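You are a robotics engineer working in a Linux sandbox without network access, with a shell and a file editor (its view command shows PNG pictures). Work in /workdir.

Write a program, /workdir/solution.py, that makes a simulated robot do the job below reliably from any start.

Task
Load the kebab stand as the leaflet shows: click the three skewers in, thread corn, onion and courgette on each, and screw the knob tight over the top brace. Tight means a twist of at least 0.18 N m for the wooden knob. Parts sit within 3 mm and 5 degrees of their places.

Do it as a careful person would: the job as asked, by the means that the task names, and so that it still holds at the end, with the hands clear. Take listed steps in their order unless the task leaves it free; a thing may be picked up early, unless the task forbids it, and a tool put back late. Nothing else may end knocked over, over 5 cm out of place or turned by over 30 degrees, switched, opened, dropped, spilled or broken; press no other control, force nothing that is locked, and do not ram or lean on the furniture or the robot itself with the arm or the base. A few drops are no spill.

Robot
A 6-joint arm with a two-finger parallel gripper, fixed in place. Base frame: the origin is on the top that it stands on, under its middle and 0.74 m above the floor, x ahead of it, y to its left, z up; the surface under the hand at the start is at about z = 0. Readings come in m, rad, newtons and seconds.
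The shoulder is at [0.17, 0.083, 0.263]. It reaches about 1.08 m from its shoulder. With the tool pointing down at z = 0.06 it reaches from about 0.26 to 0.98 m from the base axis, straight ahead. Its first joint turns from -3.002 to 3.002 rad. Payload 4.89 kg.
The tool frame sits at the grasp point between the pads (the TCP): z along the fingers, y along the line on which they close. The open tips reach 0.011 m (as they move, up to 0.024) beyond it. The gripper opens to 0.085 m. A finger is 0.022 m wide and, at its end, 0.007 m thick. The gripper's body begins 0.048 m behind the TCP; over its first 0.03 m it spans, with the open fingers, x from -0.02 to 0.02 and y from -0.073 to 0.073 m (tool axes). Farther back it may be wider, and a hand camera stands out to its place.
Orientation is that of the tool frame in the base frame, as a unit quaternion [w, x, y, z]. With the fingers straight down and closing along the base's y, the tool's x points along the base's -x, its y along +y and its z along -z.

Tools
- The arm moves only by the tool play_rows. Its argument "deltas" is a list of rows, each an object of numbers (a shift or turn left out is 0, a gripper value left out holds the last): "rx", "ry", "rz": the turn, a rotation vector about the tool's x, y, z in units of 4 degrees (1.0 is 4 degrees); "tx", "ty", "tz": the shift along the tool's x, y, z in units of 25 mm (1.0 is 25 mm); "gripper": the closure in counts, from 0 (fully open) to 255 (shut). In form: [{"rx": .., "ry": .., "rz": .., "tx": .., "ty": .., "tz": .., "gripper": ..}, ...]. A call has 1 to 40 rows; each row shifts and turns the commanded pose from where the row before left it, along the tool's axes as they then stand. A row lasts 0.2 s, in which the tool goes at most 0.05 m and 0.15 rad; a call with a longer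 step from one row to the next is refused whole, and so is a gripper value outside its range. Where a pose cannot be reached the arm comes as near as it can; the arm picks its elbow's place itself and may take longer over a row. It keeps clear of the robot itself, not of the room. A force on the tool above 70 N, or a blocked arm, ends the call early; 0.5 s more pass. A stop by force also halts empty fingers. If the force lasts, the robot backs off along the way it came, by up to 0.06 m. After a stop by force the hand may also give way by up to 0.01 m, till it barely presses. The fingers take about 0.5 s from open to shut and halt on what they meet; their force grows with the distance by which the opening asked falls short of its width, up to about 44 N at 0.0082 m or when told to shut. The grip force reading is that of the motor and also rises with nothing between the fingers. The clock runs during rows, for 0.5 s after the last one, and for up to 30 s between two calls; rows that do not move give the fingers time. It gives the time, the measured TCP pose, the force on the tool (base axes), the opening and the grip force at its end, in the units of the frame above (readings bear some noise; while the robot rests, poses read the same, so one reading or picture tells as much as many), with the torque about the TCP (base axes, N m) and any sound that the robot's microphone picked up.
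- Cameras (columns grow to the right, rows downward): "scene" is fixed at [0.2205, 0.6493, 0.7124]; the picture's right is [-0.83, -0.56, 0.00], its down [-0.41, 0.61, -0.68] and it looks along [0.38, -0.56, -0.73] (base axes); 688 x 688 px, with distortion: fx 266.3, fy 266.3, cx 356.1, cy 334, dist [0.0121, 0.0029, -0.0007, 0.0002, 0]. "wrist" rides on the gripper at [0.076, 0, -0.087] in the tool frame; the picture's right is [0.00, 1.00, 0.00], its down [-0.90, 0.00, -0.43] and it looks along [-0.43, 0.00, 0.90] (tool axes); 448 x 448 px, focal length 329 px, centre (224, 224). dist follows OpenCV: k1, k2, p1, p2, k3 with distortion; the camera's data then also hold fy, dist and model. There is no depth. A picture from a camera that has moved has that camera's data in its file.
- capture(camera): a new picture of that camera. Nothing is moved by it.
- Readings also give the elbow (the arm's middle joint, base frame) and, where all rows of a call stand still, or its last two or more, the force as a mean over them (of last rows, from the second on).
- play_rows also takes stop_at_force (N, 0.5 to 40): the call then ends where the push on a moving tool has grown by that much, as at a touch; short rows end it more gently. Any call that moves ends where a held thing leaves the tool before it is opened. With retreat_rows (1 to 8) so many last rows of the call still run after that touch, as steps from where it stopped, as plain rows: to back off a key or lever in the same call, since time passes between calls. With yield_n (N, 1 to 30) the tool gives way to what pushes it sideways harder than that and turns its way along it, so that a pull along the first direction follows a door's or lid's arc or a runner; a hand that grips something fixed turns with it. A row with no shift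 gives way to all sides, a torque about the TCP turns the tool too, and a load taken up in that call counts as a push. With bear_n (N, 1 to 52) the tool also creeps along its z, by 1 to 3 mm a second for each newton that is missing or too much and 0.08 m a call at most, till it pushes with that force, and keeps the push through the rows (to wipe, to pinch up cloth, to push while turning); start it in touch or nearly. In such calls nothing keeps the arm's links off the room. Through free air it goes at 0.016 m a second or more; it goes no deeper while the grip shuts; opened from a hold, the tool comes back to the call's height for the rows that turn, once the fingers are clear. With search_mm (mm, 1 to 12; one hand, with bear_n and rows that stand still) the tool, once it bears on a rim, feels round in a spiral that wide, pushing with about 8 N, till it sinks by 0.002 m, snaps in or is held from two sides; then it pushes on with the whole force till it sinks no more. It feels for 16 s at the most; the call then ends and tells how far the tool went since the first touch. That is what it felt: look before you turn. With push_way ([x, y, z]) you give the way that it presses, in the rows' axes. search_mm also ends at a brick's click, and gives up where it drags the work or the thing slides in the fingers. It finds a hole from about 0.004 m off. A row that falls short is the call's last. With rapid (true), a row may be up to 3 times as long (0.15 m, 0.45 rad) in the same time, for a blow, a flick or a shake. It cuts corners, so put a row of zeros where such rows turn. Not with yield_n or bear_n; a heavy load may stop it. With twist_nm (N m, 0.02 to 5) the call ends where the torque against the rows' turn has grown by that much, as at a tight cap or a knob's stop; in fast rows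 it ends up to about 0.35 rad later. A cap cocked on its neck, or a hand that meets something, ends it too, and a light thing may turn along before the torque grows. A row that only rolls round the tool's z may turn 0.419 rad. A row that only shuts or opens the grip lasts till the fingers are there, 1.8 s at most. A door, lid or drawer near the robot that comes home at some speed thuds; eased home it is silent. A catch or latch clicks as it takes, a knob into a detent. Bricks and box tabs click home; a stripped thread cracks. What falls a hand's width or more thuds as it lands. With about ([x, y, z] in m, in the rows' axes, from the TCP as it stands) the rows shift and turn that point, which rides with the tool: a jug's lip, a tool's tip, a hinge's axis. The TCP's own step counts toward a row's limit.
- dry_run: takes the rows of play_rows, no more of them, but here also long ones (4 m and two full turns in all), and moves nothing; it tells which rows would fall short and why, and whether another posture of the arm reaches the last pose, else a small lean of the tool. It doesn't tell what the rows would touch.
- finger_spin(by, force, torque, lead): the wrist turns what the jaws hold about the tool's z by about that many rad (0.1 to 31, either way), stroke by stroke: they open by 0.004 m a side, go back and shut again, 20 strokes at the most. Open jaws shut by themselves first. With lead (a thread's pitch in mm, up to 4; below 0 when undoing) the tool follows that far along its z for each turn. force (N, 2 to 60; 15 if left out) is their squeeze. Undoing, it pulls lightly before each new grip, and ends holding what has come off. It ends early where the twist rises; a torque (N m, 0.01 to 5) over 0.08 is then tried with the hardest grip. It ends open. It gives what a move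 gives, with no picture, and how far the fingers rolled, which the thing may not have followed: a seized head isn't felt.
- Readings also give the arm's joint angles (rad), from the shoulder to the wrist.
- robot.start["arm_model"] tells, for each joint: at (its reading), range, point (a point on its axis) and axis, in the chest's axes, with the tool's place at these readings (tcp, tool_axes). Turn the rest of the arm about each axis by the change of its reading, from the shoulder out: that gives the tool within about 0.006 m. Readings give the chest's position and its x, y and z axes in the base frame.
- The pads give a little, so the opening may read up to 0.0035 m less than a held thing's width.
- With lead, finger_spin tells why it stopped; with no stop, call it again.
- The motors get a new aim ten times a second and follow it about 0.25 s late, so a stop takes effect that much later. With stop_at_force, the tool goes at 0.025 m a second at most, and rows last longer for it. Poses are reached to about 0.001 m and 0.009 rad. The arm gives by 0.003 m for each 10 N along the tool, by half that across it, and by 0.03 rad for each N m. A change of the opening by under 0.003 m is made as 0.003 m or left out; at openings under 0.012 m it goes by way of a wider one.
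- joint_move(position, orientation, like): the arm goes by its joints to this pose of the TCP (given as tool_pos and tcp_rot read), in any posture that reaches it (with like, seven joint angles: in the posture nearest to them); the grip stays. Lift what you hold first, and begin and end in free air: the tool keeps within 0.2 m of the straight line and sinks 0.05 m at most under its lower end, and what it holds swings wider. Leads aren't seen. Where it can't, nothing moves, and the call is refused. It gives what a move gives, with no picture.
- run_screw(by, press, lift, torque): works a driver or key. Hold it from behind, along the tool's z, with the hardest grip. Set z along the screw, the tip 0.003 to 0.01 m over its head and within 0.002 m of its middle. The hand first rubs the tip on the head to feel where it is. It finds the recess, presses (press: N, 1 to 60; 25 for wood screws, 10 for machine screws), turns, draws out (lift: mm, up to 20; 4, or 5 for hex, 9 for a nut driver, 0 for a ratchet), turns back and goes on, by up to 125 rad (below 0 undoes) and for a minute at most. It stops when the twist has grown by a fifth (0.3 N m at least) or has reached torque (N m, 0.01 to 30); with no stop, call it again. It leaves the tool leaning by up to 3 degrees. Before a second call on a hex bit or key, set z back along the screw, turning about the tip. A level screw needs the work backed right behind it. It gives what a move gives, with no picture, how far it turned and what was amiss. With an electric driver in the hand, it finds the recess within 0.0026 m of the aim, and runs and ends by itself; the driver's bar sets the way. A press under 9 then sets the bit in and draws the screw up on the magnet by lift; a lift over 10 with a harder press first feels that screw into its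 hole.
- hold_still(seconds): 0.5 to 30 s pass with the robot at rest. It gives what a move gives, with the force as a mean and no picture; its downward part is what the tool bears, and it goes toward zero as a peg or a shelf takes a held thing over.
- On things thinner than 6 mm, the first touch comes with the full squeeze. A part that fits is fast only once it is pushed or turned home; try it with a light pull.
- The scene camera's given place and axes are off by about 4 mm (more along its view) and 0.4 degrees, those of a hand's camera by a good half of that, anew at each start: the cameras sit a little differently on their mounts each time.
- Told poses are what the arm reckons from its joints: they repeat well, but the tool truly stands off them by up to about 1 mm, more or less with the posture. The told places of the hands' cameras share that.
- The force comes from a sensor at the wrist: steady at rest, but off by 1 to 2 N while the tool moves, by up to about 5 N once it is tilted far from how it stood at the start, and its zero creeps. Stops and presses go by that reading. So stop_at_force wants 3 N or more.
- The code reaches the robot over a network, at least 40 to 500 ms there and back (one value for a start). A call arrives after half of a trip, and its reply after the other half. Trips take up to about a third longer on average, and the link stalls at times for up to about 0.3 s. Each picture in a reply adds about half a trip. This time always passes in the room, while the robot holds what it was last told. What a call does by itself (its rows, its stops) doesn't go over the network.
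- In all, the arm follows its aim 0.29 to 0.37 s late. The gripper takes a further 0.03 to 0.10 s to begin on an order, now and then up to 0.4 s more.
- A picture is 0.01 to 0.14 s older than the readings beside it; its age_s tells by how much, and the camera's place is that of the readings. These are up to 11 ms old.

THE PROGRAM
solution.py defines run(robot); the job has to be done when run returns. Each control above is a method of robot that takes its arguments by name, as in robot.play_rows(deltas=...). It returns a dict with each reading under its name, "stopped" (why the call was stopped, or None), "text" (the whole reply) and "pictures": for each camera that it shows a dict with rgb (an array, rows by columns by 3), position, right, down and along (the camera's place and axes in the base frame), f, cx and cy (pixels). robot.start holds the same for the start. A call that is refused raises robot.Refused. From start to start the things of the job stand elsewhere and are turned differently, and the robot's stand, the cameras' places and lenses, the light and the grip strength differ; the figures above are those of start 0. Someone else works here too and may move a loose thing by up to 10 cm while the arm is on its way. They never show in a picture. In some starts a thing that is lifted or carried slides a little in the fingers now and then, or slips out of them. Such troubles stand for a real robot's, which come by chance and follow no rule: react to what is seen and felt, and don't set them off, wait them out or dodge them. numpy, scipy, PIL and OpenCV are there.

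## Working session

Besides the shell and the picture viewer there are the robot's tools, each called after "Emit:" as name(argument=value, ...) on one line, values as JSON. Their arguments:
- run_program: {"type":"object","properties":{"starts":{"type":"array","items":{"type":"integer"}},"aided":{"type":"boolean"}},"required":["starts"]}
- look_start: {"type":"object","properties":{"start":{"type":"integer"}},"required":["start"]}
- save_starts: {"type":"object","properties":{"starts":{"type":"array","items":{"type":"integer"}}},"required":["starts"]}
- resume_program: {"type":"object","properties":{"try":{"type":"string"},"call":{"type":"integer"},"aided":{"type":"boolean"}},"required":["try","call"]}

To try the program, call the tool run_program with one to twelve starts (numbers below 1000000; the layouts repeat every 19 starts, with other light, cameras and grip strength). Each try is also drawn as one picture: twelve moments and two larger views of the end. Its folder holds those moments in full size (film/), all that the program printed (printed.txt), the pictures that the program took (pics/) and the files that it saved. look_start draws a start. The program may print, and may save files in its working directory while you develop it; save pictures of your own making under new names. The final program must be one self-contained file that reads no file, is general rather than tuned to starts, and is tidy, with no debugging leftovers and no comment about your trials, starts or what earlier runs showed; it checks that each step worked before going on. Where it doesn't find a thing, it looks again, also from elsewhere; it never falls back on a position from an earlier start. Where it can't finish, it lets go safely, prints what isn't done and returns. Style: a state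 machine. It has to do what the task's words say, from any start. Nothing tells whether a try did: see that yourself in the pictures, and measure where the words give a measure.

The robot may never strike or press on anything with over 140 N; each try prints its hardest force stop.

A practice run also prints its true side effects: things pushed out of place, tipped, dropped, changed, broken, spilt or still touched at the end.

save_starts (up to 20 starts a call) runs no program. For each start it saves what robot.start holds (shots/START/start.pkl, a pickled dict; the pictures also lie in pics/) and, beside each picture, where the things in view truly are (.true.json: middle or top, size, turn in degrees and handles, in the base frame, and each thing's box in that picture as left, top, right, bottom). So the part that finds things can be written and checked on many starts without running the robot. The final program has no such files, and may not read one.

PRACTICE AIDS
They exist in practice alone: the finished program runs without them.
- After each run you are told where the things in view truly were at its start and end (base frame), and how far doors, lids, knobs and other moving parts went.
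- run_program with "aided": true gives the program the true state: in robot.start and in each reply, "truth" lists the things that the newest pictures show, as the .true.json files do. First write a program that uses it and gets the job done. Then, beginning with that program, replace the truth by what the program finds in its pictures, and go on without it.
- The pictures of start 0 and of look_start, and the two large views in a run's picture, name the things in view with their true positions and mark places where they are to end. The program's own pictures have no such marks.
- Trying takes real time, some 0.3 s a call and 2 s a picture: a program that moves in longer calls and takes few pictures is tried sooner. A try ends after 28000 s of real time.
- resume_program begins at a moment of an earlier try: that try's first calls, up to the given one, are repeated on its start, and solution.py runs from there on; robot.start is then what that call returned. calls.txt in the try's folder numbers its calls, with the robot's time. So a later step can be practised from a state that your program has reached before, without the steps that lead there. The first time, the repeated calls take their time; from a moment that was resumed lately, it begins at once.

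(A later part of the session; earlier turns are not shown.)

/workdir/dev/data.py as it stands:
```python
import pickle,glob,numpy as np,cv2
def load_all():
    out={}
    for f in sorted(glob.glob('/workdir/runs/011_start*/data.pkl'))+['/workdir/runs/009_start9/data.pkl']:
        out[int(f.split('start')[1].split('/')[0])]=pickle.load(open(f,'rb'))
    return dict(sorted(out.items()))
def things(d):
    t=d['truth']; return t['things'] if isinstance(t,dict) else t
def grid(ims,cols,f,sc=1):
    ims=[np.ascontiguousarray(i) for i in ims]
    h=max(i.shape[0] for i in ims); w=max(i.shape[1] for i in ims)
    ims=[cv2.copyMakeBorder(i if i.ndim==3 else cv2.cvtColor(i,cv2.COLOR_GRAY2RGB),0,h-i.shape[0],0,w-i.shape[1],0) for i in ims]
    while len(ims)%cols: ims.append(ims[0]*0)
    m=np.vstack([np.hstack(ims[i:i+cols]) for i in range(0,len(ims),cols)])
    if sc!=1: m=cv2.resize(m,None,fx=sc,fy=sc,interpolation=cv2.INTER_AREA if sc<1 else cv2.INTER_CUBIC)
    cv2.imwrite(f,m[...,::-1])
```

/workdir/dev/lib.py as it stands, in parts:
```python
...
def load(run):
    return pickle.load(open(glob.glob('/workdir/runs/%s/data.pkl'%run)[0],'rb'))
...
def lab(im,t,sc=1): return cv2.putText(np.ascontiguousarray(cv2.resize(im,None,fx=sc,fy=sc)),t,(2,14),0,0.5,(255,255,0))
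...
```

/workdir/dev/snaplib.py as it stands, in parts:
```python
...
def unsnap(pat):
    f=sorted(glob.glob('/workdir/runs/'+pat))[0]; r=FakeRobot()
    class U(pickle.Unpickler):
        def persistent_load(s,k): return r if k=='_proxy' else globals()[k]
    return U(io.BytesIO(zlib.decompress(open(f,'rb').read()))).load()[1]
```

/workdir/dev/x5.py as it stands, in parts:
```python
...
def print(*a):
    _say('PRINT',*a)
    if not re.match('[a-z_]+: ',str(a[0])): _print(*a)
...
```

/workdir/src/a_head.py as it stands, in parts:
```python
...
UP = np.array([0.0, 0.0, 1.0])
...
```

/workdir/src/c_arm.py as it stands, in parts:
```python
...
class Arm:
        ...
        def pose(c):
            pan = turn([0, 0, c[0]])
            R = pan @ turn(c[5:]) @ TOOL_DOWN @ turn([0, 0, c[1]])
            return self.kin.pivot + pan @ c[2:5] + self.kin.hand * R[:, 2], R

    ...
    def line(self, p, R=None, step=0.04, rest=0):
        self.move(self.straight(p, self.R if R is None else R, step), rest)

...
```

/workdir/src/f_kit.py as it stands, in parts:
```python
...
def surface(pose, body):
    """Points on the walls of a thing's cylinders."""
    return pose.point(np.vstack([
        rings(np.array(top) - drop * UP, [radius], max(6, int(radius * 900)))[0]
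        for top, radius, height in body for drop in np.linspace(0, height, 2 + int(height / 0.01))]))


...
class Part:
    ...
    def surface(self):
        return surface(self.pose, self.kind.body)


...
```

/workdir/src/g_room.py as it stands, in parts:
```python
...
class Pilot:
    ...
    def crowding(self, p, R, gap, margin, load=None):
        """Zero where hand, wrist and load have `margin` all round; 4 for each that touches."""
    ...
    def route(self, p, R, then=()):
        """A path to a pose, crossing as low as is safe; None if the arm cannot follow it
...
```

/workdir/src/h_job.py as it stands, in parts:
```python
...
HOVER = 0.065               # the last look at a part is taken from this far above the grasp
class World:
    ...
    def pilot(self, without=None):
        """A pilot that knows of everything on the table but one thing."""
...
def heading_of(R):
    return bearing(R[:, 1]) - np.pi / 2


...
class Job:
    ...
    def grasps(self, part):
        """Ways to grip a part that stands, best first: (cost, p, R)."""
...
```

```bash
cd /workdir && cat src/g_room.py
```

```text
# ---------------------------------------------------------------- keeping clear

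class Room:
    """Whatever else stands on the table, taken as the space no picture has seen through."""

    HEIGHTS = np.arange(0.015, 0.29, 0.01)

    def __init__(self, scene, pivot):
        self.chart = Chart(at_height(pivot, 0), 1.1, 0.01)
        self.ground = self.chart.points
        self.table = self.table_top(scene)
        self.middle = self.ground[self.table].mean(0)
        self.seen = np.zeros_like(self.table)
        self.bare = np.zeros_like(self.table)      # where the table top itself has been seen
        self.solid = np.array([ndimage.binary_dilation(self.table, iterations=12)] * len(self.HEIGHTS))
        self.exempt(pivot, 0.2)

    def table_top(self, scene):
        """The hull of the largest group of patches in the table's colour in the scene picture."""
        colour, clear = scene.sample(self.ground)
        colour = cv2.blur(colour, (3, 3))
        tint = norm(colour / light(colour)[..., None] - TABLE_BLUE / light(TABLE_BLUE))
        patches = ndimage.binary_opening((tint < 0.12) & (light(colour) < 1.4) & clear)
        groups = ndimage.label(ndimage.binary_dilation(patches, iterations=9))[0] * patches
        sizes = np.bincount(groups[patches], minlength=1)
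        if sizes.max() < 1000:
            return np.ones_like(clear)
        hull = cv2.convexHull(np.argwhere(groups.T == sizes.argmax()).astype(np.int32))
        return ndimage.binary_dilation(cv2.fillConvexPoly(np.zeros(clear.shape, np.uint8), hull, 1),
                                       iterations=4)

    def exempt(self, centre, radius):
        """Leave out a spot that is accounted for in another way."""
        self.solid[:, flat_distance(self.ground, centre) < radius] = False

    def carve(self, view):
        """Clear the space through which the picture shows the table, wood or floor."""
        colour = cv2.GaussianBlur(view.colour, (0, 0), 1.0) + 0.01
        plain = is_table(colour) | (colour[..., 2] < 0.8 * np.minimum(colour[..., 0], colour[..., 1]))
        plain = cv2.morphologyEx(np.uint8(plain), cv2.MORPH_CLOSE, np.ones((4, 4)))
        plain = cv2.morphologyEx(plain, cv2.MORPH_OPEN, np.ones((17, 17)))
        plain = np.pad(cv2.erode(plain, np.ones((7, 7))) * view.clear > 0, 1)
        k, i, j = np.nonzero(self.solid)
        u, v = (view.pixels(self.ground[i, j] + self.HEIGHTS[k, None] * UP) + 1.5).astype(int).T
        self.solid[k, i, j] = ~plain[v.clip(0, len(plain) - 1), u.clip(0, len(plain[0]) - 1)]
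        covered = view.covers(self.ground)
        self.seen |= covered
        self.bare |= covered & is_table(view.sample(self.ground)[0])

    def surface(self):
        """Points on the outside of what may be solid and stands on the table."""
        standing = np.logical_and.accumulate(self.solid & self.seen)
        blobs, _ = ndimage.label(ndimage.binary_opening(standing[0], iterations=2))
        large = (np.bincount(blobs.ravel())[blobs] > 400) & (blobs > 0)
        standing[self.HEIGHTS > 0.04] &= large      # only a leaflet is both large and tall
        k, i, j = np.nonzero(standing & ~ndimage.binary_erosion(standing))
        return self.ground[i, j] + self.HEIGHTS[k, None] * UP


HAND_BOXES = [((-0.020, -0.068, -0.078), (0.020, 0.068, -0.048)),
              ((-0.041, -0.024, -0.290), (0.041, 0.024, -0.078)),       # these two make a cylinder
              ((-0.024, -0.043, -0.290), (0.024, 0.043, -0.078)),
              ((0.030, -0.045, -0.125), (0.100, 0.045, -0.070))]
LINK_RADIUS = 0.05
LEANS = deg([0, -6, 6, -12, 12, -18, 18, -24, 24, -30, 30])
HEADINGS = deg(np.arange(0, 360, 10))


class Pilot:
    """Chooses poses and paths that are in reach and clear of a cloud of obstacle points."""

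    def __init__(self, arm, obstacles, load=None):
        self.arm, self.obstacles, self.load = arm, obstacles, load

    def crowding(self, p, R, gap, margin, load=None):
        """Zero where hand, wrist and load have `margin` all round; 4 for each that touches."""
        links = self.arm.kin.links(p, R)
        if links is None:
            return np.inf
        points = self.obstacles[self.obstacles[:, 2] > p[2] - 0.16]
        local = (points - p) @ R
        local = local[(abs(local[:, :2]) < 0.11 + margin).all(1) & (local[:, 2] < 0.13)]
        gaps = []
        for low, high in finger_boxes(gap) + HAND_BOXES:
            beyond = np.maximum(low - local, local - high)
            beyond = beyond[(beyond < margin).all(1)]
            gaps.append((norm(np.maximum(beyond, 0)) + np.minimum(beyond.max(1), 0)).min(initial=1))
        gaps += [(p + corners(box) @ R.T)[:, 2].min() - BOARD_TOP for box in HAND_BOXES]
        if load:
            gaps.append((p + load.surface() @ R.T)[:, 2].min() - BOARD_TOP)
        for top, radius, height in load.kind.body if load else ():
            near = (local - load.pose.point(top)) @ load.pose.axes
            gaps.append(np.maximum(norm(near[:, :2]) - radius,
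                                   abs(near[:, 2] + height / 2) - height / 2).min(initial=1))
        tall = points[points[:, 2] > links[:, 2].min() - LINK_RADIUS - margin]
        gaps.append(norm(tall[:, None] - links).min(initial=1) - LINK_RADIUS)
        return (np.maximum(2 - 2 * np.array(gaps) / margin, 0) ** 2).sum()

    def over(self, p, R, z):
        """The point at height z above p, drawn inwards as far as the arm's reach demands."""
        inward = unit(at_height(self.arm.kin.pivot - p, 0))
        spots = (at_height(p, z) + shift * inward for shift in np.arange(0, 0.2, 0.005))
        return next((q for q in spots if self.arm.kin.links(q, R) is not None), at_height(p, z))

    def route(self, p, R, then=()):
        """A path to a pose, crossing as low as is safe; None if the arm cannot follow it
        or the poses that are to come after it."""
        arm, options = self.arm, []
        lowest = max(arm.p[2], p[2])
        for z in [lowest] + [z for z in np.arange(0.16, 0.45, 0.04) if z > lowest + 0.015]:
            a, b = self.over(arm.p, arm.R, z), self.over(p, R, z)
            across = arm.around(b, R, (a, arm.R))
            path = arm.straight(a, arm.R, 0.04) + across + arm.straight(p, R, 0.04, (b, R))
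            short = norm(b - a) < 0.02 and norm(rotvec(arm.R.T @ R)) < 0.1
            crowding = (max(self.crowding(*pose, arm.gap, 0.008 if short else 0.025, self.load)
                            for pose in across)
                        + max(self.crowding(*pose, arm.gap, 0.008, self.load) for pose in path))
            options.append((round(crowding, 1), z, path))
            if crowding < 0.5 and arm.can_follow(path + list(then)):
                return path
            if sum(option[0] < 0.5 for option in options) > 1:
                return None
        crowding, _, path = min(options, key=lambda option: option[:2])
        return path if 0.5 <= crowding < 4 and arm.can_follow(path + list(then)) else None

    def reach(self, options, rise):
        """Move to `rise` above the first of the ranked options that the arm can go down to."""
        refused = []
        for _, p, R in options:
            if sum(norm(R[:, 2] - way) < 0.07 for way in refused) < 2:
                path = self.route(p + rise, R, then=[(p - 0.004 * UP, R)])
                if path:
                    self.arm.move(path)
                    self.arm.settle()
                    return p, R
                refused.append(R[:, 2])
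            if len(refused) > 40:
                break
        raise NoWay("the place is out of reach")

    def go(self, poses):
        """Move to the first of these poses that is clear and can be reached."""
        clear = (pose for pose in poses if self.crowding(*pose, self.arm.gap, 0.025, self.load) < 0.5)
        for pose in itertools.islice(clear, 12):
            path = self.route(*pose)
            if path:
                return self.arm.move(path, rest=1)
        raise NoWay("no way to the place to look from")

    def rank(self, options, gap, rise):
        """Sort (cost, p, R) options by their cost and by the crowding on the way down to them."""
        def total(cost, p, R):
            return cost + max(self.crowding(p + share * rise, R, gap, 0.014) for share in (0, 0.5, 1))

        heap = [(cost, n, False, p, R) for n, (cost, p, R) in enumerate(options)]
        heapq.heapify(heap)
        while heap:
            cost, n, final, p, R = heapq.heappop(heap)
            if not final:
                heapq.heappush(heap, (total(cost, p, R), n, True, p, R))
            elif cost < np.inf:
                yield cost, p, R


def viewpoints(target, heading, height, ahead=deg(10), side=0.0):
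    """Tool poses, best first, from which the hand camera sees a point, `ahead` of its tool axis."""
    for swerve, lift, lean in itertools.product(deg([0, 40, -40, 90, -90, 140, -140]),
                                                (0, 0.05, 0.1, 0.15), LEANS):
        R = attitude(heading + swerve, lean)
        sight = R @ [-np.sin(ahead), 0, np.cos(ahead)]
        camera = target + sight * (height + lift - CAMERA_AT[2] - target[2]) / sight[2]
        yield camera - R @ CAMERA_AT + side * R[:, 1], R
```

```bash
cd /workdir && sed -n 778,830p runs/058_start88/log.txt | cut -c1-170; python3 - <<'EOF'
exec(open('/workdir/dev/lib.py').read())
D=load('058_start88'); L=D['log']
ii=[i for i,d in enumerate(L) if d['tag'] in('locate','approach','look_round')][-14:]
print(ii)
for t in L[ii[-1]]['truth']: print(t['name'],t['centre'])
ims=[lab(L[i]['pic']['rgb'],'%d %s'%(i,L[i]['tag'])) for i in ii[-7:]]
P=D['room']; im=np.full((448,448,3),255,np.uint8)
def px(p): return (int((p[1]+0.8)*1000),int((p[0]-0.6)*1000))
for p in P[np.argsort(P[:,2])]: cv2.circle(im,px(p),4,(int(p[2]*850),0,255-int(p[2]*850)),-1)
cv2.circle(im,px([0.8675,-0.5586]),16,(0,160,0),2)
grid(ims+[im],4,'/workdir/dev/v.png',0.8)
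EOF
```

```text
CHOOSE cpu=351 ('knob', [0.8678, -0.5586, 0.031], np.float64(0.0))
LOCATE cpu=353 ('knob', [0.8678, -0.5586, 0.031], np.float64(0.0))
  #669 play_ n=34  t=1289 p=[0.7714, -0.584, 0.1866] F=[0.2, 1.1, 2.6] T=[-0.02, 0.03, 0.01] gap=0.0665/0  
      err [1.0, 1.2, 0.5]
  #670 pic 147 
APPROACH cpu=356 ('knob', [0.8673, -0.5585, 0.031], np.float64(0.0))
  #671 play_ n=1  t=1291 p=[0.7712, -0.5842, 0.1864] F=[-0.1, -0.2, 0.5] T=[0.01, 0.03, 0.01] gap=0.0504/0  
      err [0.8, 1.0, 0.3]
  #673 play_ n=19  t=1297 p=[0.8662, -0.552, 0.1008] F=[0.9, -2.5, 0.3] T=[0.28, 0.17, -0.02] gap=0.0504/0  
  #674 joint n=0  t=1298 p=[0.8662, -0.553, 0.1009] F=[0.9, -2.5, 0.2] T=[0.28, 0.16, -0.03] gap=0.0504/0  
  #675 pic 148 
GRASP cpu=357 ('knob', [0.8669, -0.5573, 0.031], np.float64(0.0))
  #677 play_ n=1  t=1300 p=[0.8658, -0.5521, 0.0808] F=[0.9, -2.0, 0.3] T=[0.23, 0.18, -0.02] gap=0.0504/0  
  #678 play_ n=9 {'stop_at_force': 7} t=1302 p=[0.8659, -0.5509, 0.0558] F=[0.5, -2.1, 0.0] T=[0.23, 0.12, -0.01] gap=0.0504/0  stopped in row 8: FORCE
  SETBACK the fingers met something on the way to the knob
RECOVER cpu=357 ('knob', [0.8669, -0.5573, 0.031], np.float64(0.0))
  #679 play_ n=1  t=1304 p=[0.8663, -0.5507, 0.0567] F=[1.2, -2.1, 0.5] T=[0.24, 0.16, -0.04] gap=0.0665/0  
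  #680 play_ n=8  t=1306 p=[0.8656, -0.5512, 0.2012] F=[1.1, -2.2, 0.0] T=[0.22, 0.2, -0.07] gap=0.0665/0  
      err [-0.7, -0.5, 0.2]
  #681 joint n=0  t=1307 p=[0.8664, -0.5507, 0.201] F=[1.0, -2.2, 0.0] T=[0.22, 0.18, -0.04] gap=0.0665/0  
CHOOSE cpu=357 ('knob', [0.8669, -0.5573, 0.031], np.float64(0.0))
LOCATE cpu=357 ('knob', [0.8669, -0.5573, 0.031], np.float64(0.0))
  #683 play_ n=25  t=1314 p=[0.8053, -0.4957, 0.1932] F=[0.0, -0.6, 0.4] T=[0.08, 0.02, 0.01] gap=0.0665/0  
      err [-0.0, 0.4, 0.7]
  #684 pic 149 
APPROACH cpu=358 ('knob', [0.8674, -0.5587, 0.031], np.float64(0.0))
  #685 play_ n=1  t=1316 p=[0.8052, -0.4957, 0.1931] F=[-0.1, -0.6, 0.5] T=[0.08, 0.01, 0.0] gap=0.0504/0  
  #687 play_ n=8  t=1319 p=[0.8679, -0.5506, 0.1013] F=[1.2, -3.2, 0.7] T=[0.36, 0.21, -0.1] gap=0.0504/0  
      err [0.5, 0.4, 1.0]
  #688 joint n=0  t=1320 p=[0.8678, -0.5507, 0.1011] F=[1.4, -3.3, 0.7] T=[0.37, 0.24, -0.13] gap=0.0504/0  
      err [0.4, 0.3, 0.8]
  #689 pic 150 
GRASP cpu=359 ('knob', [0.8672, -0.5579, 0.031], np.float64(0.0))
  #691 play_ n=1  t=1322 p=[0.8672, -0.5499, 0.0807] F=[1.3, -3.3, 0.7] T=[0.37, 0.23, -0.11] gap=0.0504/0  
  #692 play_ n=9 {'stop_at_force': 7} t=1325 p=[0.8673, -0.5499, 0.0363] F=[2.1, -2.1, 2.0] T=[0.28, 0.33, -0.18] gap=0.0504/0  
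      err [0.1, 0.3, 1.0]
  #693 play_ n=1  t=1327 p=[0.8672, -0.5498, 0.0362] F=[1.5, -2.7, 0.8] T=[0.28, 0.24, -0.12] gap=0.0319/44  
      err [0.0, 0.4, 0.9]
  #694 play_ n=4  t=1329 p=[0.8668, -0.5498, 0.0758] F=[1.6, -2.5, -0.1] T=[0.23, 0.24, -0.16] gap=0.0319/44  
SET_DOWN cpu=359 ('knob', [0.8672, -0.5579, 0.031], np.float64(0.0))
  #696 play_ n=16  t=1333 p=[0.74, -0.0696, 0.062] F=[1.4, -2.8, 0.1] T=[0.3, 0.23, -0.12] gap=0.0319/44  
      err [0.1, 0.5, 0.8]
  #697 joint n=0  t=1334 p=[0.74, -0.0698, 0.0619] F=[1.5, -2.7, -0.2] T=[0.26, 0.24, -0.12] gap=0.0319/44  
  #698 play_ n=11 {'stop_at_force': 4} t=1337 p=[0.7402, -0.0702, 0.0364] F=[1.4, -2.7, 1.0] T=[0.24, 0.23, -0.12] gap=0.0319/43  stopped in row 11: FORCE
  #699 play_ n=1  t=1338 p=[0.7401, -0.0702, 0.0363] F=[1.6, -2.4, 0.6] T=[0.26, 0.25, -0.14] gap=0.0463/0  
  #700 play_ n=4  t=1340 p=[0.7399, -0.0701, 0.1159] F=[1.7, -2.8, -0.1] T=[0.25, 0.27, -0.16] gap=0.0463/0  
LOCATE cpu=359 ('knob', [0.7399, -0.0782, 0.031], np.float64(0.0))
  #702 play_ n=18  t=1345 p=[0.8017, -0.039, 0.1997] F=[-0.2, 0.0, 0.1] T=[0.01, -0.02, -0.02] gap=0.0463/0  
      err [0.3, -0.7, -0.3]
  #703 pic 151 
APPROACH cpu=359 ('knob', [0.7401, -0.0789, 0.031], np.float64(0.0))
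  #704 play_ n=1  t=1347 p=[0.8017, -0.039, 0.1998] F=[-0.3, 0.2, -0.1] T=[-0.03, -0.04, -0.02] gap=0.0504/0  
  #706 play_ n=5  t=1350 p=[0.7403, -0.0795, 0.0982] F=[-0.7, 0.3, -0.2] T=[-0.05, -0.09, 0.0] gap=0.0504/0  
[139, 140, 141, 142, 143, 144, 145, 146, 147, 148, 149, 150, 151, 152]
kebab stand [0.625, -0.28, 0.078]
corn wheel [0.672, -0.307, 0.049]
corn wheel [0.58, -0.307, 0.049]
corn wheel [0.625, -0.227, 0.049]
onion slice [0.625, -0.227, 0.076]
onion slice [0.672, -0.306, 0.076]
onion slice [0.579, -0.307, 0.076]
courgette slice [0.58, -0.307, 0.102]
courgette slice [0.672, -0.306, 0.102]
courgette slice [0.625, -0.227, 0.102]
top brace [0.625, -0.266, 0.138]
steel skewer [0.625, -0.227, 0.08]
steel skewer [0.671, -0.307, 0.08]
steel skewer [0.579, -0.307, 0.08]
wooden knob [0.74, -0.079, 0.016]
skewer block [0.787, -0.365, 0.012]
```

View /workdir/dev/v.png

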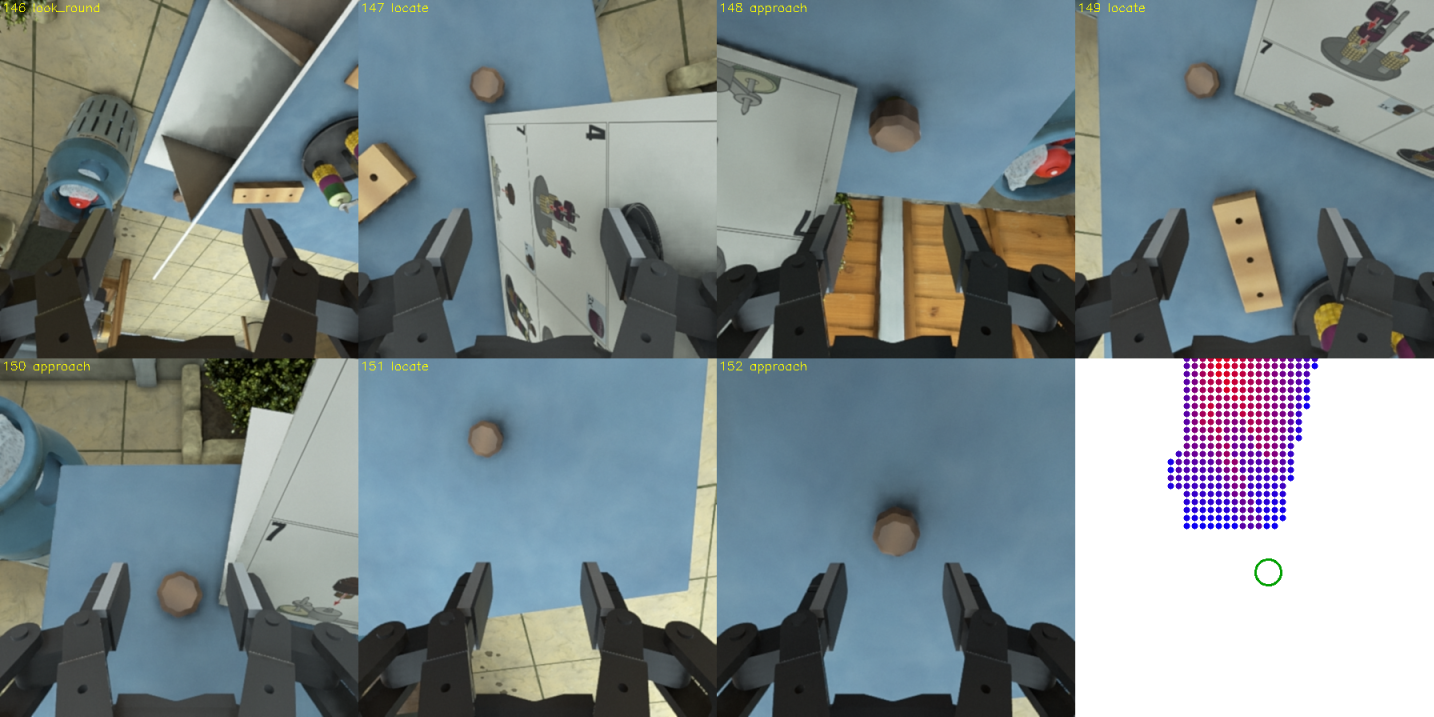

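```bash
cd /workdir && for r in 027_start31 034_start50 045_start316; do echo $r; grep "SETBACK\|knob" runs/$r/log.txt | grep -v HELD | cut -c1-90 | head -12; done; cat runs/046_start69/printed.txt; cat dev/snaplib.py; ls runs/058_start88 | grep snap | sort -t_ -k2 -n | tail -42 | head -8; python3 - <<'EOF'
exec(open('/workdir/dev/lib.py').read())
D=load('058_start88'); L=D['log']
for d in L[:8]:
    for t in d['truth']:
        if t['name']=='leaflet': print(t); break
EOF
cat src/c_arm.py | sed -n 1,110p
```

```text
027_start31
  SETBACK a move did not arrive: stopped in row 20: the held thing left the tool; the comm
  SETBACK no skewer was found
  SETBACK no skewer was found
  SETBACK no skewer was found
  SETBACK no skewer was found
  SETBACK no skewer was found
  SETBACK no skewer was found
  SETBACK no skewer was found
  SETBACK no skewer was found
034_start50
  SETBACK the skewer did not go into its place
  SETBACK the part is fast in the stand
  SETBACK dropped
  SETBACK dropped
  SETBACK the fingers closed to 0.0380 m on the corn wheel
  SETBACK a close look did not show the corn wheel
  SETBACK dropped
  SETBACK dropped
  SETBACK dropped
LOCATE cpu=60 ('knob', [0.8669, -0.559, 0.031], np.float64(0.0))
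APPROACH cpu=75 ('knob', [0.8674, -0.559, 0.031], np.float64(0.0))
  SETBACK the place is out of reach
045_start316
  SETBACK the part has slipped out
  SETBACK the fingers closed to 0.0348 m on the courgette slice
  SETBACK the top brace did not go into its place
LOCATE cpu=64 ('knob', [0.8668, -0.5583, 0.031], np.float64(0.0))
APPROACH cpu=73 ('knob', [0.8666, -0.5585, 0.031], np.float64(0.0))
GRASP cpu=84 ('knob', [0.8673, -0.5563, 0.031], np.float64(0.0))
SET_DOWN cpu=84 ('knob', [0.8673, -0.5563, 0.031], np.float64(0.0))
LOCATE cpu=85 ('knob', [0.7279, -0.0859, 0.031], np.float64(0.0))
APPROACH cpu=85 ('knob', [0.7244, -0.0864, 0.031], np.float64(0.0))
GRASP cpu=86 ('knob', [0.7244, -0.0857, 0.031], np.float64(0.0))
CARRY cpu=86 ('knob', [0.7244, -0.0857, 0.031], np.float64(0.0))
SCREW_ON cpu=86 ('knob', [0.7244, -0.0857, 0.031], np.float64(0.0))
approach: the place is out of reach
The stand is loaded; the knob was tightened to 0.39 N m.
exec(open('/workdir/dev/lib.py').read())
import zlib,io,pickle
class FakeRobot:
    class Refused(Exception): pass
    def __init__(s): s.start=pickle.load(open('/workdir/shots/0/start.pkl','rb'))
    def dry_run(s,**k): return dict(text='')
def unsnap(pat):
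    f=sorted(glob.glob('/workdir/runs/'+pat))[0]; r=FakeRobot()
    class U(pickle.Unpickler):
        def persistent_load(s,k): return r if k=='_proxy' else globals()[k]
    return U(io.BytesIO(zlib.decompress(open(f,'rb').read()))).load()[1]
snap_381_thread_on.z
snap_385_verify.z
snap_388_choose.z
snap_401_carry.z
snap_407_seat_brace.z
snap_411_verify.z
snap_414_choose.z
snap_418_recover.z
{'name': 'leaflet', 'centre': [0.604, -0.566, 0.133], 'size': [0.42, 0.193, 0.265], 'yaw': 179.0, 'tilt': 0, 'foot_top_z': [0.0, 0.265]}
{'name': 'leaflet', 'centre': [0.604, -0.566, 0.133], 'size': [0.42, 0.193, 0.265], 'yaw': 179.0, 'tilt': 0, 'foot_top_z': [0.0, 0.265]}

# ---------------------------------------------------------------- the arm

class Setback(Exception):
    """A step did not work out; the state machine decides what to try next."""


class NoWay(Setback):
    """No clear path was found, and the arm has not moved."""


class Kinematics:
    """Closed-form posture of the arm (elbow up), from the robot's own description."""

    def __init__(self, start):
        model = start["arm_model"]
        points, axes = np.array(model["point"]), np.array(model["axis"])
        self.pivot = np.array(start["chest position"]) + points[0]
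        side = axes[1]

        def in_plane(v):
            return norm(v - (v @ side) * side)

        self.upper = in_plane(points[3] - points[1])
        self.fore = in_plane(points[4] - points[3])
        self.offset = (points[5] - points[0]) @ side
        self.wrist = (points[6] - points[5]) @ np.cross(side, -axes[6])
        self.hand = (np.array(model["tcp"]) - points[5]) @ axes[6]
        self.bend_range = model["range"][3]
        self.roll_limit = model["range"][6][1]

    def frame(self, p, R):
        """The wrist's centre, the first joint's angle and the last joint's."""
        centre = p - self.hand * R[:, 2]
        out = centre - self.pivot
        pan = bearing(out) - np.arcsin(min(1.0, self.offset / norm(out[:2])))
        back = unit(np.cross(level(pan + np.pi / 2), R[:, 2]))
        return centre, pan, back, np.arctan2(R[:, 0] @ np.cross(R[:, 2], back), R[:, 0] @ back)

    def links(self, p, R):
        """Points along the wrist and the forearm, or None for a pose out of reach."""
        centre, pan, back, roll = self.frame(p, R)
        knuckle = centre + abs(self.wrist) * back
        end = knuckle - self.offset * level(pan + np.pi / 2)
        span = norm(end - self.pivot)
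        bend = np.arccos(np.clip((span ** 2 - self.upper ** 2 - self.fore ** 2)
                                 / (2 * self.upper * self.fore), -1, 1))
        if (not self.bend_range[0] + 0.28 < bend < self.bend_range[1] - 0.03
                or abs(roll) > self.roll_limit - 0.12 or (end - self.pivot) @ level(pan) < 0.06):
            return None
        along = (end - self.pivot) / span
        rise = np.arcsin(self.fore * np.sin(bend) / span)
        elbow = self.pivot + turn(-rise * level(pan + np.pi / 2)) @ along * self.upper
        return np.vstack([np.linspace(centre, knuckle, 3), np.linspace(knuckle, end, 4),
                          np.linspace(end, elbow, 10)])


class Arm:
    """Moves the tool and keeps track of the commanded pose (p, R)."""

    def __init__(self, robot):
        self.robot = robot
        self.kin = Kinematics(robot.start)
        self.reading = robot.start
        self.sounds = []
        self.p, self.R = self.position, self.axes

    @property
    def position(self):
        return np.array(self.reading["tool_pos"], float)

    @property
    def axes(self):
        return Rotation.from_quat(np.roll(self.reading["tcp_rot"], -1)).as_matrix()

    @property
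    def force(self):
        return np.array(self.reading.get("mean force", self.reading["ft_force"]), float)

    @property
    def twist(self):
        """The torque against a turn about the tool's z."""
        return -self.axes[:, 2] @ self.reading["ft_torque"]

    @property
    def gap(self):
        return self.reading["finger_gap"]

    @property
    def roll(self):
        return self.kin.frame(self.p, self.R)[3]

    def call(self, control, **arguments):
        try:
            self.reading = getattr(self.robot, control)(**arguments)
        except self.robot.Refused as why:
            raise Setback(f"{control} was refused: {why}") from why
        if self.reading.get("heard"):
            self.sounds.append(str(self.reading["heard"]))
        if "left the tool" in (self.reading["stopped"] or ""):
            self.lose_track()
            raise Setback("the part has slipped out")
        return self.reading["stopped"]

    def heard(self, *words):
        return any(word in sound for sound in self.sounds for word in words)

    def lose_track(self):
        """After a call that steers by itself, the measured pose stands in for the commanded."""
        self.p, self.R = self.position, self.axes
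```

```bash
cd /workdir && ls runs/058_start88 | grep snap | sort -t_ -k2 -n | tail -36 | tr '\n' ' '; cat > dev/t5.py <<'EOF'
exec(open('/workdir/dev/snaplib.py').read())
ims=[]
def draw(P,t):
    top=np.full((300,330,3),255,np.uint8); side=top.copy()
    for p in P[np.argsort(P[:,2])]: cv2.circle(top,(int((p[1]+0.75)*1000),int((p[0]-0.65)*1000)),4,(int(p[2]*850),0,255-int(p[2]*850)),-1)
    cv2.circle(top,(int((-0.5586+0.75)*1000),int((0.8675-0.65)*1000)),16,(0,160,0),2)
    cv2.rectangle(top,(87,-5),(280,164),(0,0,0),1)
    Q=P[(P[:,1]<-0.45)&(P[:,0]>0.65)]
    for p in Q[np.argsort(-Q[:,1])]: cv2.circle(side,(int((p[0]-0.65)*1000),int(295-p[2]*1000)),4,(0,int(np.clip((p[1]+0.7)*1000,0,255)),128),-1)
    cv2.line(side,(164,30),(164,300),(0,0,0),1); cv2.circle(side,(217,280),16,(0,160,0),2)
    return np.vstack([lab(top,t),side])
for s in sys.argv[1:]:
    j=unsnap('058_start88/snap_%s*'%s); ims.append(draw(j.world.room.surface(),s))
grid(ims,4,'/workdir/dev/v.png')
EOF
python3 dev/t5.py 418_ 43 50 66
```

```text
snap_414_choose.z snap_418_recover.z snap_432_choose.z snap_437_recover.z snap_452_choose.z snap_456_recover.z snap_472_choose.z snap_476_recover.z snap_491_choose.z snap_495_recover.z snap_510_choose.z snap_514_recover.z snap_530_choose.z snap_534_recover.z snap_549_choose.z snap_553_recover.z snap_568_choose.z snap_572_recover.z snap_588_choose.z snap_592_recover.z snap_607_choose.z snap_611_recover.z snap_626_choose.z snap_631_recover.z snap_647_choose.z snap_651_recover.z snap_667_choose.z snap_678_recover.z snap_681_choose.z snap_694_set_down.z snap_713_carry.z snap_719_screw_on.z snap_729_tighten.z snap_748_verify.z snap_751_choose.z snap_751_finish.z Traceback (most recent call last):
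  File "/workdir/dev/t5.py", line 13, in <module>
    j=unsnap('058_start88/snap_%s*'%s); ims.append(draw(j.world.room.surface(),s))
  File "<string>", line 8, in unsnap
IndexError: list index out of range
```

View /workdir/dev/v.png

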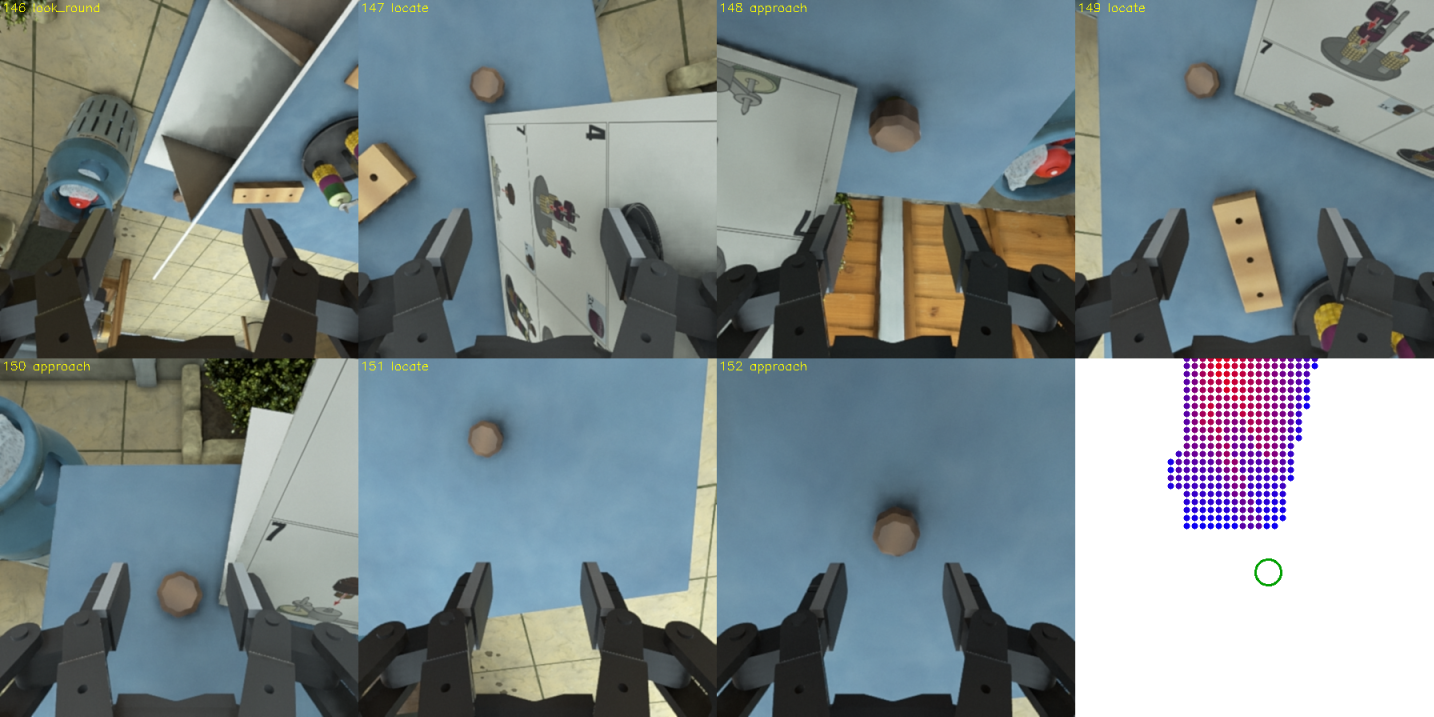

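```bash
cd /workdir && python3 dev/t5.py 418_ 437_ 651_ 667_; sed -n 110,220p src/c_arm.py; grep -n -A8 "def attitude" src/b_geom.py
```

```text
        self.p, self.R = self.position, self.axes

    def settle(self):
        """In free air: take out the drift that relative moves have left."""
        quaternion = np.roll(Rotation.from_matrix(self.R).as_quat(), 1)
        self.call("joint_move", position=self.p.tolist(), orientation=quaternion.tolist(),
                  like=list(self.reading["joint angles"]))

    def rows(self, path):
        rows, p, R = [], self.p, self.R
        for q, S in path:
            step = np.r_[R.T @ (q - p) / 0.025, rotvec(R.T @ S) / deg(4)]
            rows.append(dict(zip(("tx", "ty", "tz", "rx", "ry", "rz"), step.tolist())))
            p, R = q, S
        return rows

    def straight(self, p, R, step, start=None):
        p0, R0 = start or (self.p, self.R)
        spin = rotvec(R0.T @ R)
        n = int(np.ceil(max(norm(p - p0) / step, norm(spin) / 0.14) - 1e-4))
        return [(p0 + (p - p0) * s, R0 @ turn(spin * s)) for s in np.arange(1, n + 1) / n]

    def around(self, p, R, start=None, step=0.04, spin=0.14):
        """A path that circles the first joint and never rolls the wrist through its stop."""
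        def coordinates(p, R):
            centre, pan, _, roll = self.kin.frame(p, R)
            out = centre - self.kin.pivot
            tilt = turn([0, 0, -pan]) @ R @ turn([0, 0, -roll]) @ TOOL_DOWN
            return np.r_[pan, roll, turn([0, 0, -pan]) @ out, rotvec(tilt)]

        def pose(c):
            pan = turn([0, 0, c[0]])
            R = pan @ turn(c[5:]) @ TOOL_DOWN @ turn([0, 0, c[1]])
            return self.kin.pivot + pan @ c[2:5] + self.kin.hand * R[:, 2], R

        first = start or (self.p, self.R)
        a, b = coordinates(*first), coordinates(p, R)
        for n in itertools.count(max(1, int(norm(p - first[0]) / step))):
            path = [pose(a + (b - a) * s) for s in np.arange(1, n + 1) / n]
            if all(norm(v[0] - u[0]) <= step and norm(rotvec(u[1].T @ v[1])) <= spin
                   for u, v in zip([first] + path, path)):
                return path

    def follow(self, path, rest=0, **options):
        """Play a path; returns why it stopped, if it did."""
        while path:
            part, path = path[:38], path[38:]
            origin = self.p
            stopped = self.call("play_rows", deltas=self.rows(part) + [{}] * (0 if path else rest),
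                                **options)
            self.p, self.R = part[-1]
            if not stopped and re.search("out of reach|short by", self.reading["text"]):
                self.lose_track()
                raise Setback("a pose was out of reach")
            if stopped and "as was asked" in stopped and norm(self.p - origin) > 1e-6:
                way = unit(self.p - origin)
                self.p = origin + way * ((self.position - origin) @ way)
            elif stopped:
                self.lose_track()
            if stopped:
                return stopped
        return None

    def move(self, path, rest=0):
        """Follow a path through free air."""
        stopped = self.follow(path, rest)
        if stopped or norm(self.position - self.p) > 0.01:
            self.lose_track()
            raise Setback(f"a move did not arrive: {stopped or 'it fell short'}")

    def line(self, p, R=None, step=0.04, rest=0):
        self.move(self.straight(p, self.R if R is None else R, step), rest)

    def feel(self, p, force, step=0.005):
        """Go towards p until the push has grown by `force`; true at a touch."""
        return bool(self.follow(self.straight(p, self.R, step), stop_at_force=force))

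    def can_follow(self, path):
        thinned = path[::-int(np.ceil(len(path) / 40))][::-1]
        try:
            return "fall short" not in self.robot.dry_run(deltas=self.rows(thinned))["text"]
        except self.robot.Refused:
            return False

    def holds(self, width):
        """Do the fingers squeeze something about this wide?"""
        return self.reading["finger_force"] > 5 and max(width - 0.006, 0.001) < self.gap < width + 0.003

    def twist_at_rest(self):
        readings = []
        for _ in range(4):
            self.call("hold_still", seconds=0.5)
            readings.append(self.twist)
        return np.mean(readings)

    def jaws(self, opening):
        counts = int(np.clip(round(255 * (1 - opening / 0.085)), 0, 255))
        self.call("play_rows", deltas=[{"gripper": counts}])

47:def attitude(heading, lean=0.0, cant=0.0):
48-    """Tool axes for fingers that point down, with the camera looking towards `heading`;
49-    `lean` swings the finger tips that way, and `cant` swings them along the closing line."""
50-    return Rotation.from_euler("ZYX", [heading, -lean, cant]).as_matrix() @ TOOL_DOWN
51-
```

View /workdir/dev/v.png

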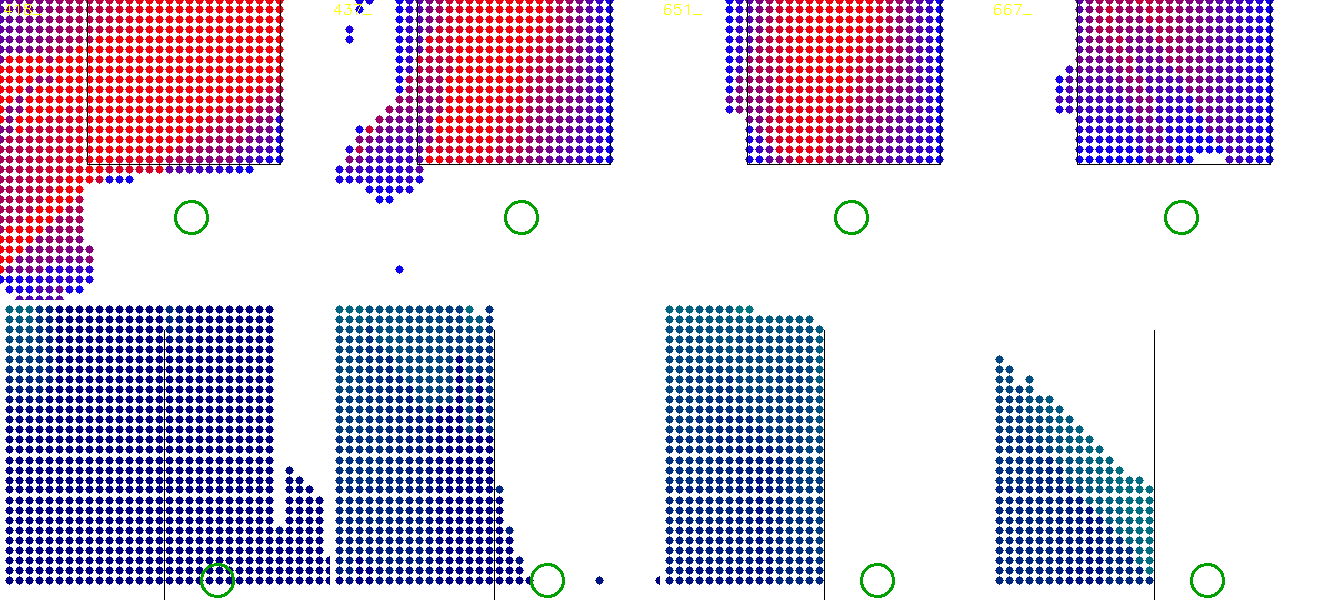

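```bash
cd /workdir && cat > dev/t6.py <<'EOF'
exec(open('/workdir/dev/snaplib.py').read())
import time
j=unsnap(sys.argv[1]); arm=j.arm; w=j.world; pil=w.pilot()
arm.reading=dict(arm.reading,finger_gap=0.0504)
print(arm.p,j.part.pose.origin,arm.kin.pivot)
t=time.time()
for n,(c,p,R) in enumerate(itertools.islice(j.grasps(j.part),int(sys.argv[2]))):
    cr=[pil.crowding(p+s*HOVER*UP,R,0.05,0.008) for s in (0,0.5,1)]
    cr2=[w.pilot(without=j.part).crowding(p+s*HOVER*UP,R,0.05,0.014) for s in (0,0.5,1)]
    path=pil.route(p+HOVER*UP,R)
    print(n,round(c,2),'head %.0f slope %.0f cant %.0f'%(np.degrees(heading_of(R)),np.degrees(np.arccos(-R[2,2])),np.degrees(np.arcsin(R[2,1]))),R[:,2].round(2),np.round(cr2,1),np.round(cr[2],1),path is not None)
print(time.time()-t)
EOF
python3 dev/t6.py '058_start88/snap_651_*' 30
```

```text
[ 0.8176 -0.4709  0.1861] [ 0.8678 -0.5586  0.031 ] [ 0.0599 -0.0001  0.263 ]
0 27.07 head 90 slope 50 cant -0 [-0.   -0.77 -0.64] [20.2 11.9  8.1] 11.6 False
1 27.7 head 90 slope 40 cant 0 [-0.   -0.64 -0.77] [21.1 12.8  8.9] 11.7 False
2 31.46 head -117 slope 38 cant 21 [ 0.02 -0.61 -0.79] [19.8  9.4  6.7] 9.1 False
3 32.49 head -258 slope 41 cant 9 [ 0.02 -0.66 -0.75] [23.3 19.1 10.4] 13.6 False
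4 32.57 head -246 slope 46 cant 18 [ 0.07 -0.71 -0.7 ] [20.8 18.2 11.8] 16.0 False
5 32.57 head -102 slope 41 cant 9 [-0.02 -0.66 -0.75] [20.8 11.9  7.2] 9.9 False
6 33.78 head -90 slope 40 cant -0 [-0.   -0.64 -0.77] [24.6 12.8  8.9] 11.7 False
7 34.55 head -259 slope 51 cant 8 [ 0.06 -0.78 -0.63] [25.1 18.2 12. ] 17.0 False
8 37.93 head 78 slope 41 cant -9 [-0.02 -0.66 -0.75] [28.7 17.9  8.7] 10.2 False
9 39.17 head -259 slope 54 cant 15 [-0.   -0.81 -0.59] [27.2 13.5  7.8] 11.3 False
10 39.21 head -78 slope 41 cant -9 [ 0.02 -0.66 -0.75] [27.4 19.1 10.4] 13.6 False
11 39.39 head -249 slope 54 cant 15 [ 0.14 -0.8  -0.59] [27.4 20.9 13.9] 20.4 False
12 39.91 head -260 slope 50 cant 0 [ 0.13 -0.75 -0.64] [33.  25.1 16.4] 26.0 False
13 40.2 head -260 slope 40 cant 0 [ 0.11 -0.63 -0.77] [33.6 23.  17.8] 27.8 False
14 40.91 head -248 slope 41 cant 9 [ 0.13 -0.65 -0.75] [31.7 27.5 16.2] 24.0 False
15 41.94 head -249 slope 51 cant 8 [ 0.19 -0.75 -0.63] [32.5 27.  20.3] 32.8 False
16 41.97 head -53 slope 38 cant -21 [ 0.09 -0.61 -0.79] [30.3 21.6 13.1] 17.7 False
17 42.26 head 89 slope 51 cant -8 [ 0.07 -0.77 -0.63] [32.8 21.1 12. ] 17.9 False
18 43.76 head -209 slope 31 cant 22 [ 0.15 -0.49 -0.86] [32.1 20.6 12. ] 12.8 False
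19 43.98 head -104 slope 46 cant 18 [ 0.06 -0.71 -0.7 ] [29.6 14.4  8.7] 11.6 False
20 45.08 head 79 slope 54 cant -15 [ 0.   -0.81 -0.59] [33.1 13.1  7.4] 10.3 False
21 45.14 head -107 slope 38 cant 21 [ 0.12 -0.6  -0.79] [33.5 21.9 11.4] 14.8 False
22 45.21 head -80 slope 40 cant 0 [ 0.11 -0.63 -0.77] [36.  22.5 17.8] 27.8 False
23 45.5 head -104 slope 32 cant 10 [ 0.03 -0.53 -0.85] [36.5 19.7 11.7] 16.2 False
24 47.24 head -246 slope 32 cant 10 [ 0.06 -0.53 -0.85] [38.2 27.9 17.9] 25.7 False
25 47.45 head -194 slope 26 cant 24 [ 0.09 -0.43 -0.9 ] [35.8 19.5  8. ] 11.9 False
26 49.92 head -260 slope 30 cant 0 [ 0.09 -0.49 -0.87] [43.6 35.3 22.4] 33.1 False
27 50.03 head -68 slope 41 cant -9 [ 0.13 -0.65 -0.75] [38.2 27.9 16.2] 24.0 False
28 50.26 head -66 slope 32 cant -10 [ 0.06 -0.53 -0.85] [41.3 27.9 17.9] 25.7 False
29 50.47 head -146 slope 26 cant 24 [ 0.07 -0.43 -0.9 ] [38.8 19.4  6.2] 8.0 False
16.880640983581543
```

```bash
cd /workdir && cat > dev/t7.py <<'EOF'
exec(open('/workdir/dev/snaplib.py').read())
j=unsnap('058_start88/snap_651_*'); arm=j.arm; w=j.world; kin=arm.kin
P=w.room.surface(); Q=P[(abs(P[:,0]-0.75)<0.006)&(P[:,1]<-0.45)]
for y in np.unique(Q[:,1].round(3)): print(y,Q[abs(Q[:,1]-y)<1e-3,2].max().round(3),end='; ')
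print(); print(kin.bend_range,kin.upper,kin.fore,kin.hand,kin.wrist,kin.offset)
for run,i in (('058_start88',148),('058_start88',150)):
    d=load(run)['log'][i]; print(run,d['p'],d['R'][:,2].round(2),d['R'][:,0].round(2))
L=load('045_start316')['log']; d=[d for d in L if d['tag']=='approach'][-2]; print(d['p'],d['R'][:,2].round(2),d['R'][:,0].round(2))
for t in L[1]['truth']+L[2]['truth']+L[3]['truth']:
    if t['name']=='leaflet': print(t)
EOF
python3 dev/t7.py; grep -A8 "^GRASP.*knob" runs/045_start316/log.txt | head -12 | cut -c1-150; python3 dev/t5.py 651_ >/dev/null; python3 - <<'EOF'
exec(open('/workdir/dev/lib.py').read())
import os
fs=sorted(glob.glob('/workdir/runs/058_start88/film/*')); print(fs)
L=load('058_start88')['log']
ii=[i for i,d in enumerate(L) if d['tag']=='look_round'][:8]
grid([lab(L[i]['pic']['rgb'],str(i)) for i in ii],4,'/workdir/dev/v.png',0.8)
EOF
```

```text
-0.68 0.115; -0.67 0.145; -0.66 0.165; -0.65 0.165; -0.64 0.195; -0.63 0.265; -0.62 0.265; -0.61 0.275; -0.6 0.275; -0.59 0.275; -0.58 0.275; -0.57 0.265; -0.56 0.255; -0.55 0.215; -0.54 0.195; -0.53 0.185; -0.52 0.165; -0.51 0.145; -0.5 0.135; -0.49 0.105; -0.48 0.065; -0.47 0.015; 
[0.03491, 2.86234] 0.4250693640624589 0.39203083860811605 0.24206399999999997 0.09989104900000002 0.13396671
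058_start88 [ 0.8662 -0.553   0.1009] [ 0.08 -0.49 -0.87] [-0.15  0.85 -0.5 ]
058_start88 [ 0.8678 -0.5507  0.1011] [ 0.   -0.64 -0.76] [-0.   -0.76  0.64]
[ 0.8665 -0.5515  0.0995] [ 0.02 -0.61 -0.79] [ 0.56  0.67 -0.5 ]
{'name': 'leaflet', 'centre': [0.604, -0.566, 0.133], 'size': [0.42, 0.193, 0.265], 'yaw': 179.0, 'tilt': 0, 'foot_top_z': [0.0, 0.265]}
GRASP cpu=84 ('knob', [0.8673, -0.5563, 0.031], np.float64(0.0))
  #458 play_ n=1  t=610 p=[0.867, -0.5492, 0.0799] F=[0.2, 0.8, 1.1] T=[-0.03, 0.03, -0.01] gap=0.0500/0  
  #459 play_ n=9 {'stop_at_force': 7} t=613 p=[0.8668, -0.5487, 0.0337] F=[0.7, 1.0, 1.7] T=[0.01, 0.04, -0.07] gap=0.0500/0  
      err [-0.3, 0.2, -0.8]
  #460 play_ n=1  t=614 p=[0.8667, -0.5487, 0.0338] F=[-0.2, 0.5, 1.6] T=[-0.02, 0.0, -0.02] gap=0.0336/34  
      err [-0.4, 0.2, -0.7]
  #461 play_ n=4  t=615 p=[0.8671, -0.549, 0.0737] F=[0.0, 0.5, 0.2] T=[-0.04, 0.0, -0.03] gap=0.0336/34  
SET_DOWN cpu=84 ('knob', [0.8673, -0.5563, 0.031], np.float64(0.0))
  #463 play_ n=22  t=621 p=[0.7296, -0.0807, 0.061] F=[0.0, 0.6, 0.2] T=[-0.07, 0.01, 0.0] gap=0.0336/33  
--
GRASP cpu=86 ('knob', [0.7244, -0.0857, 0.031], np.float64(0.0))
  #477 play_ n=1  t=638 p=[0.7242, -0.0857, 0.0777] F=[0.2, -0.7, 0.3] T=[0.09, 0.05, 0.02] gap=0.0500/0  
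['/workdir/runs/058_start88/film/00_0s.png', '/workdir/runs/058_start88/film/01_53s.png', '/workdir/runs/058_start88/film/02_98s.png', '/workdir/runs/058_start88/film/03_158s.png', '/workdir/runs/058_start88/film/04_229s.png', '/workdir/runs/058_start88/film/05_360s.png', '/workdir/runs/058_start88/film/06_495s.png', '/workdir/runs/058_start88/film/07_741s.png', '/workdir/runs/058_start88/film/08_882s.png', '/workdir/runs/058_start88/film/09_1100s.png', '/workdir/runs/058_start88/film/10_1297s.png', '/workdir/runs/058_start88/film/11_1565s.png']
```

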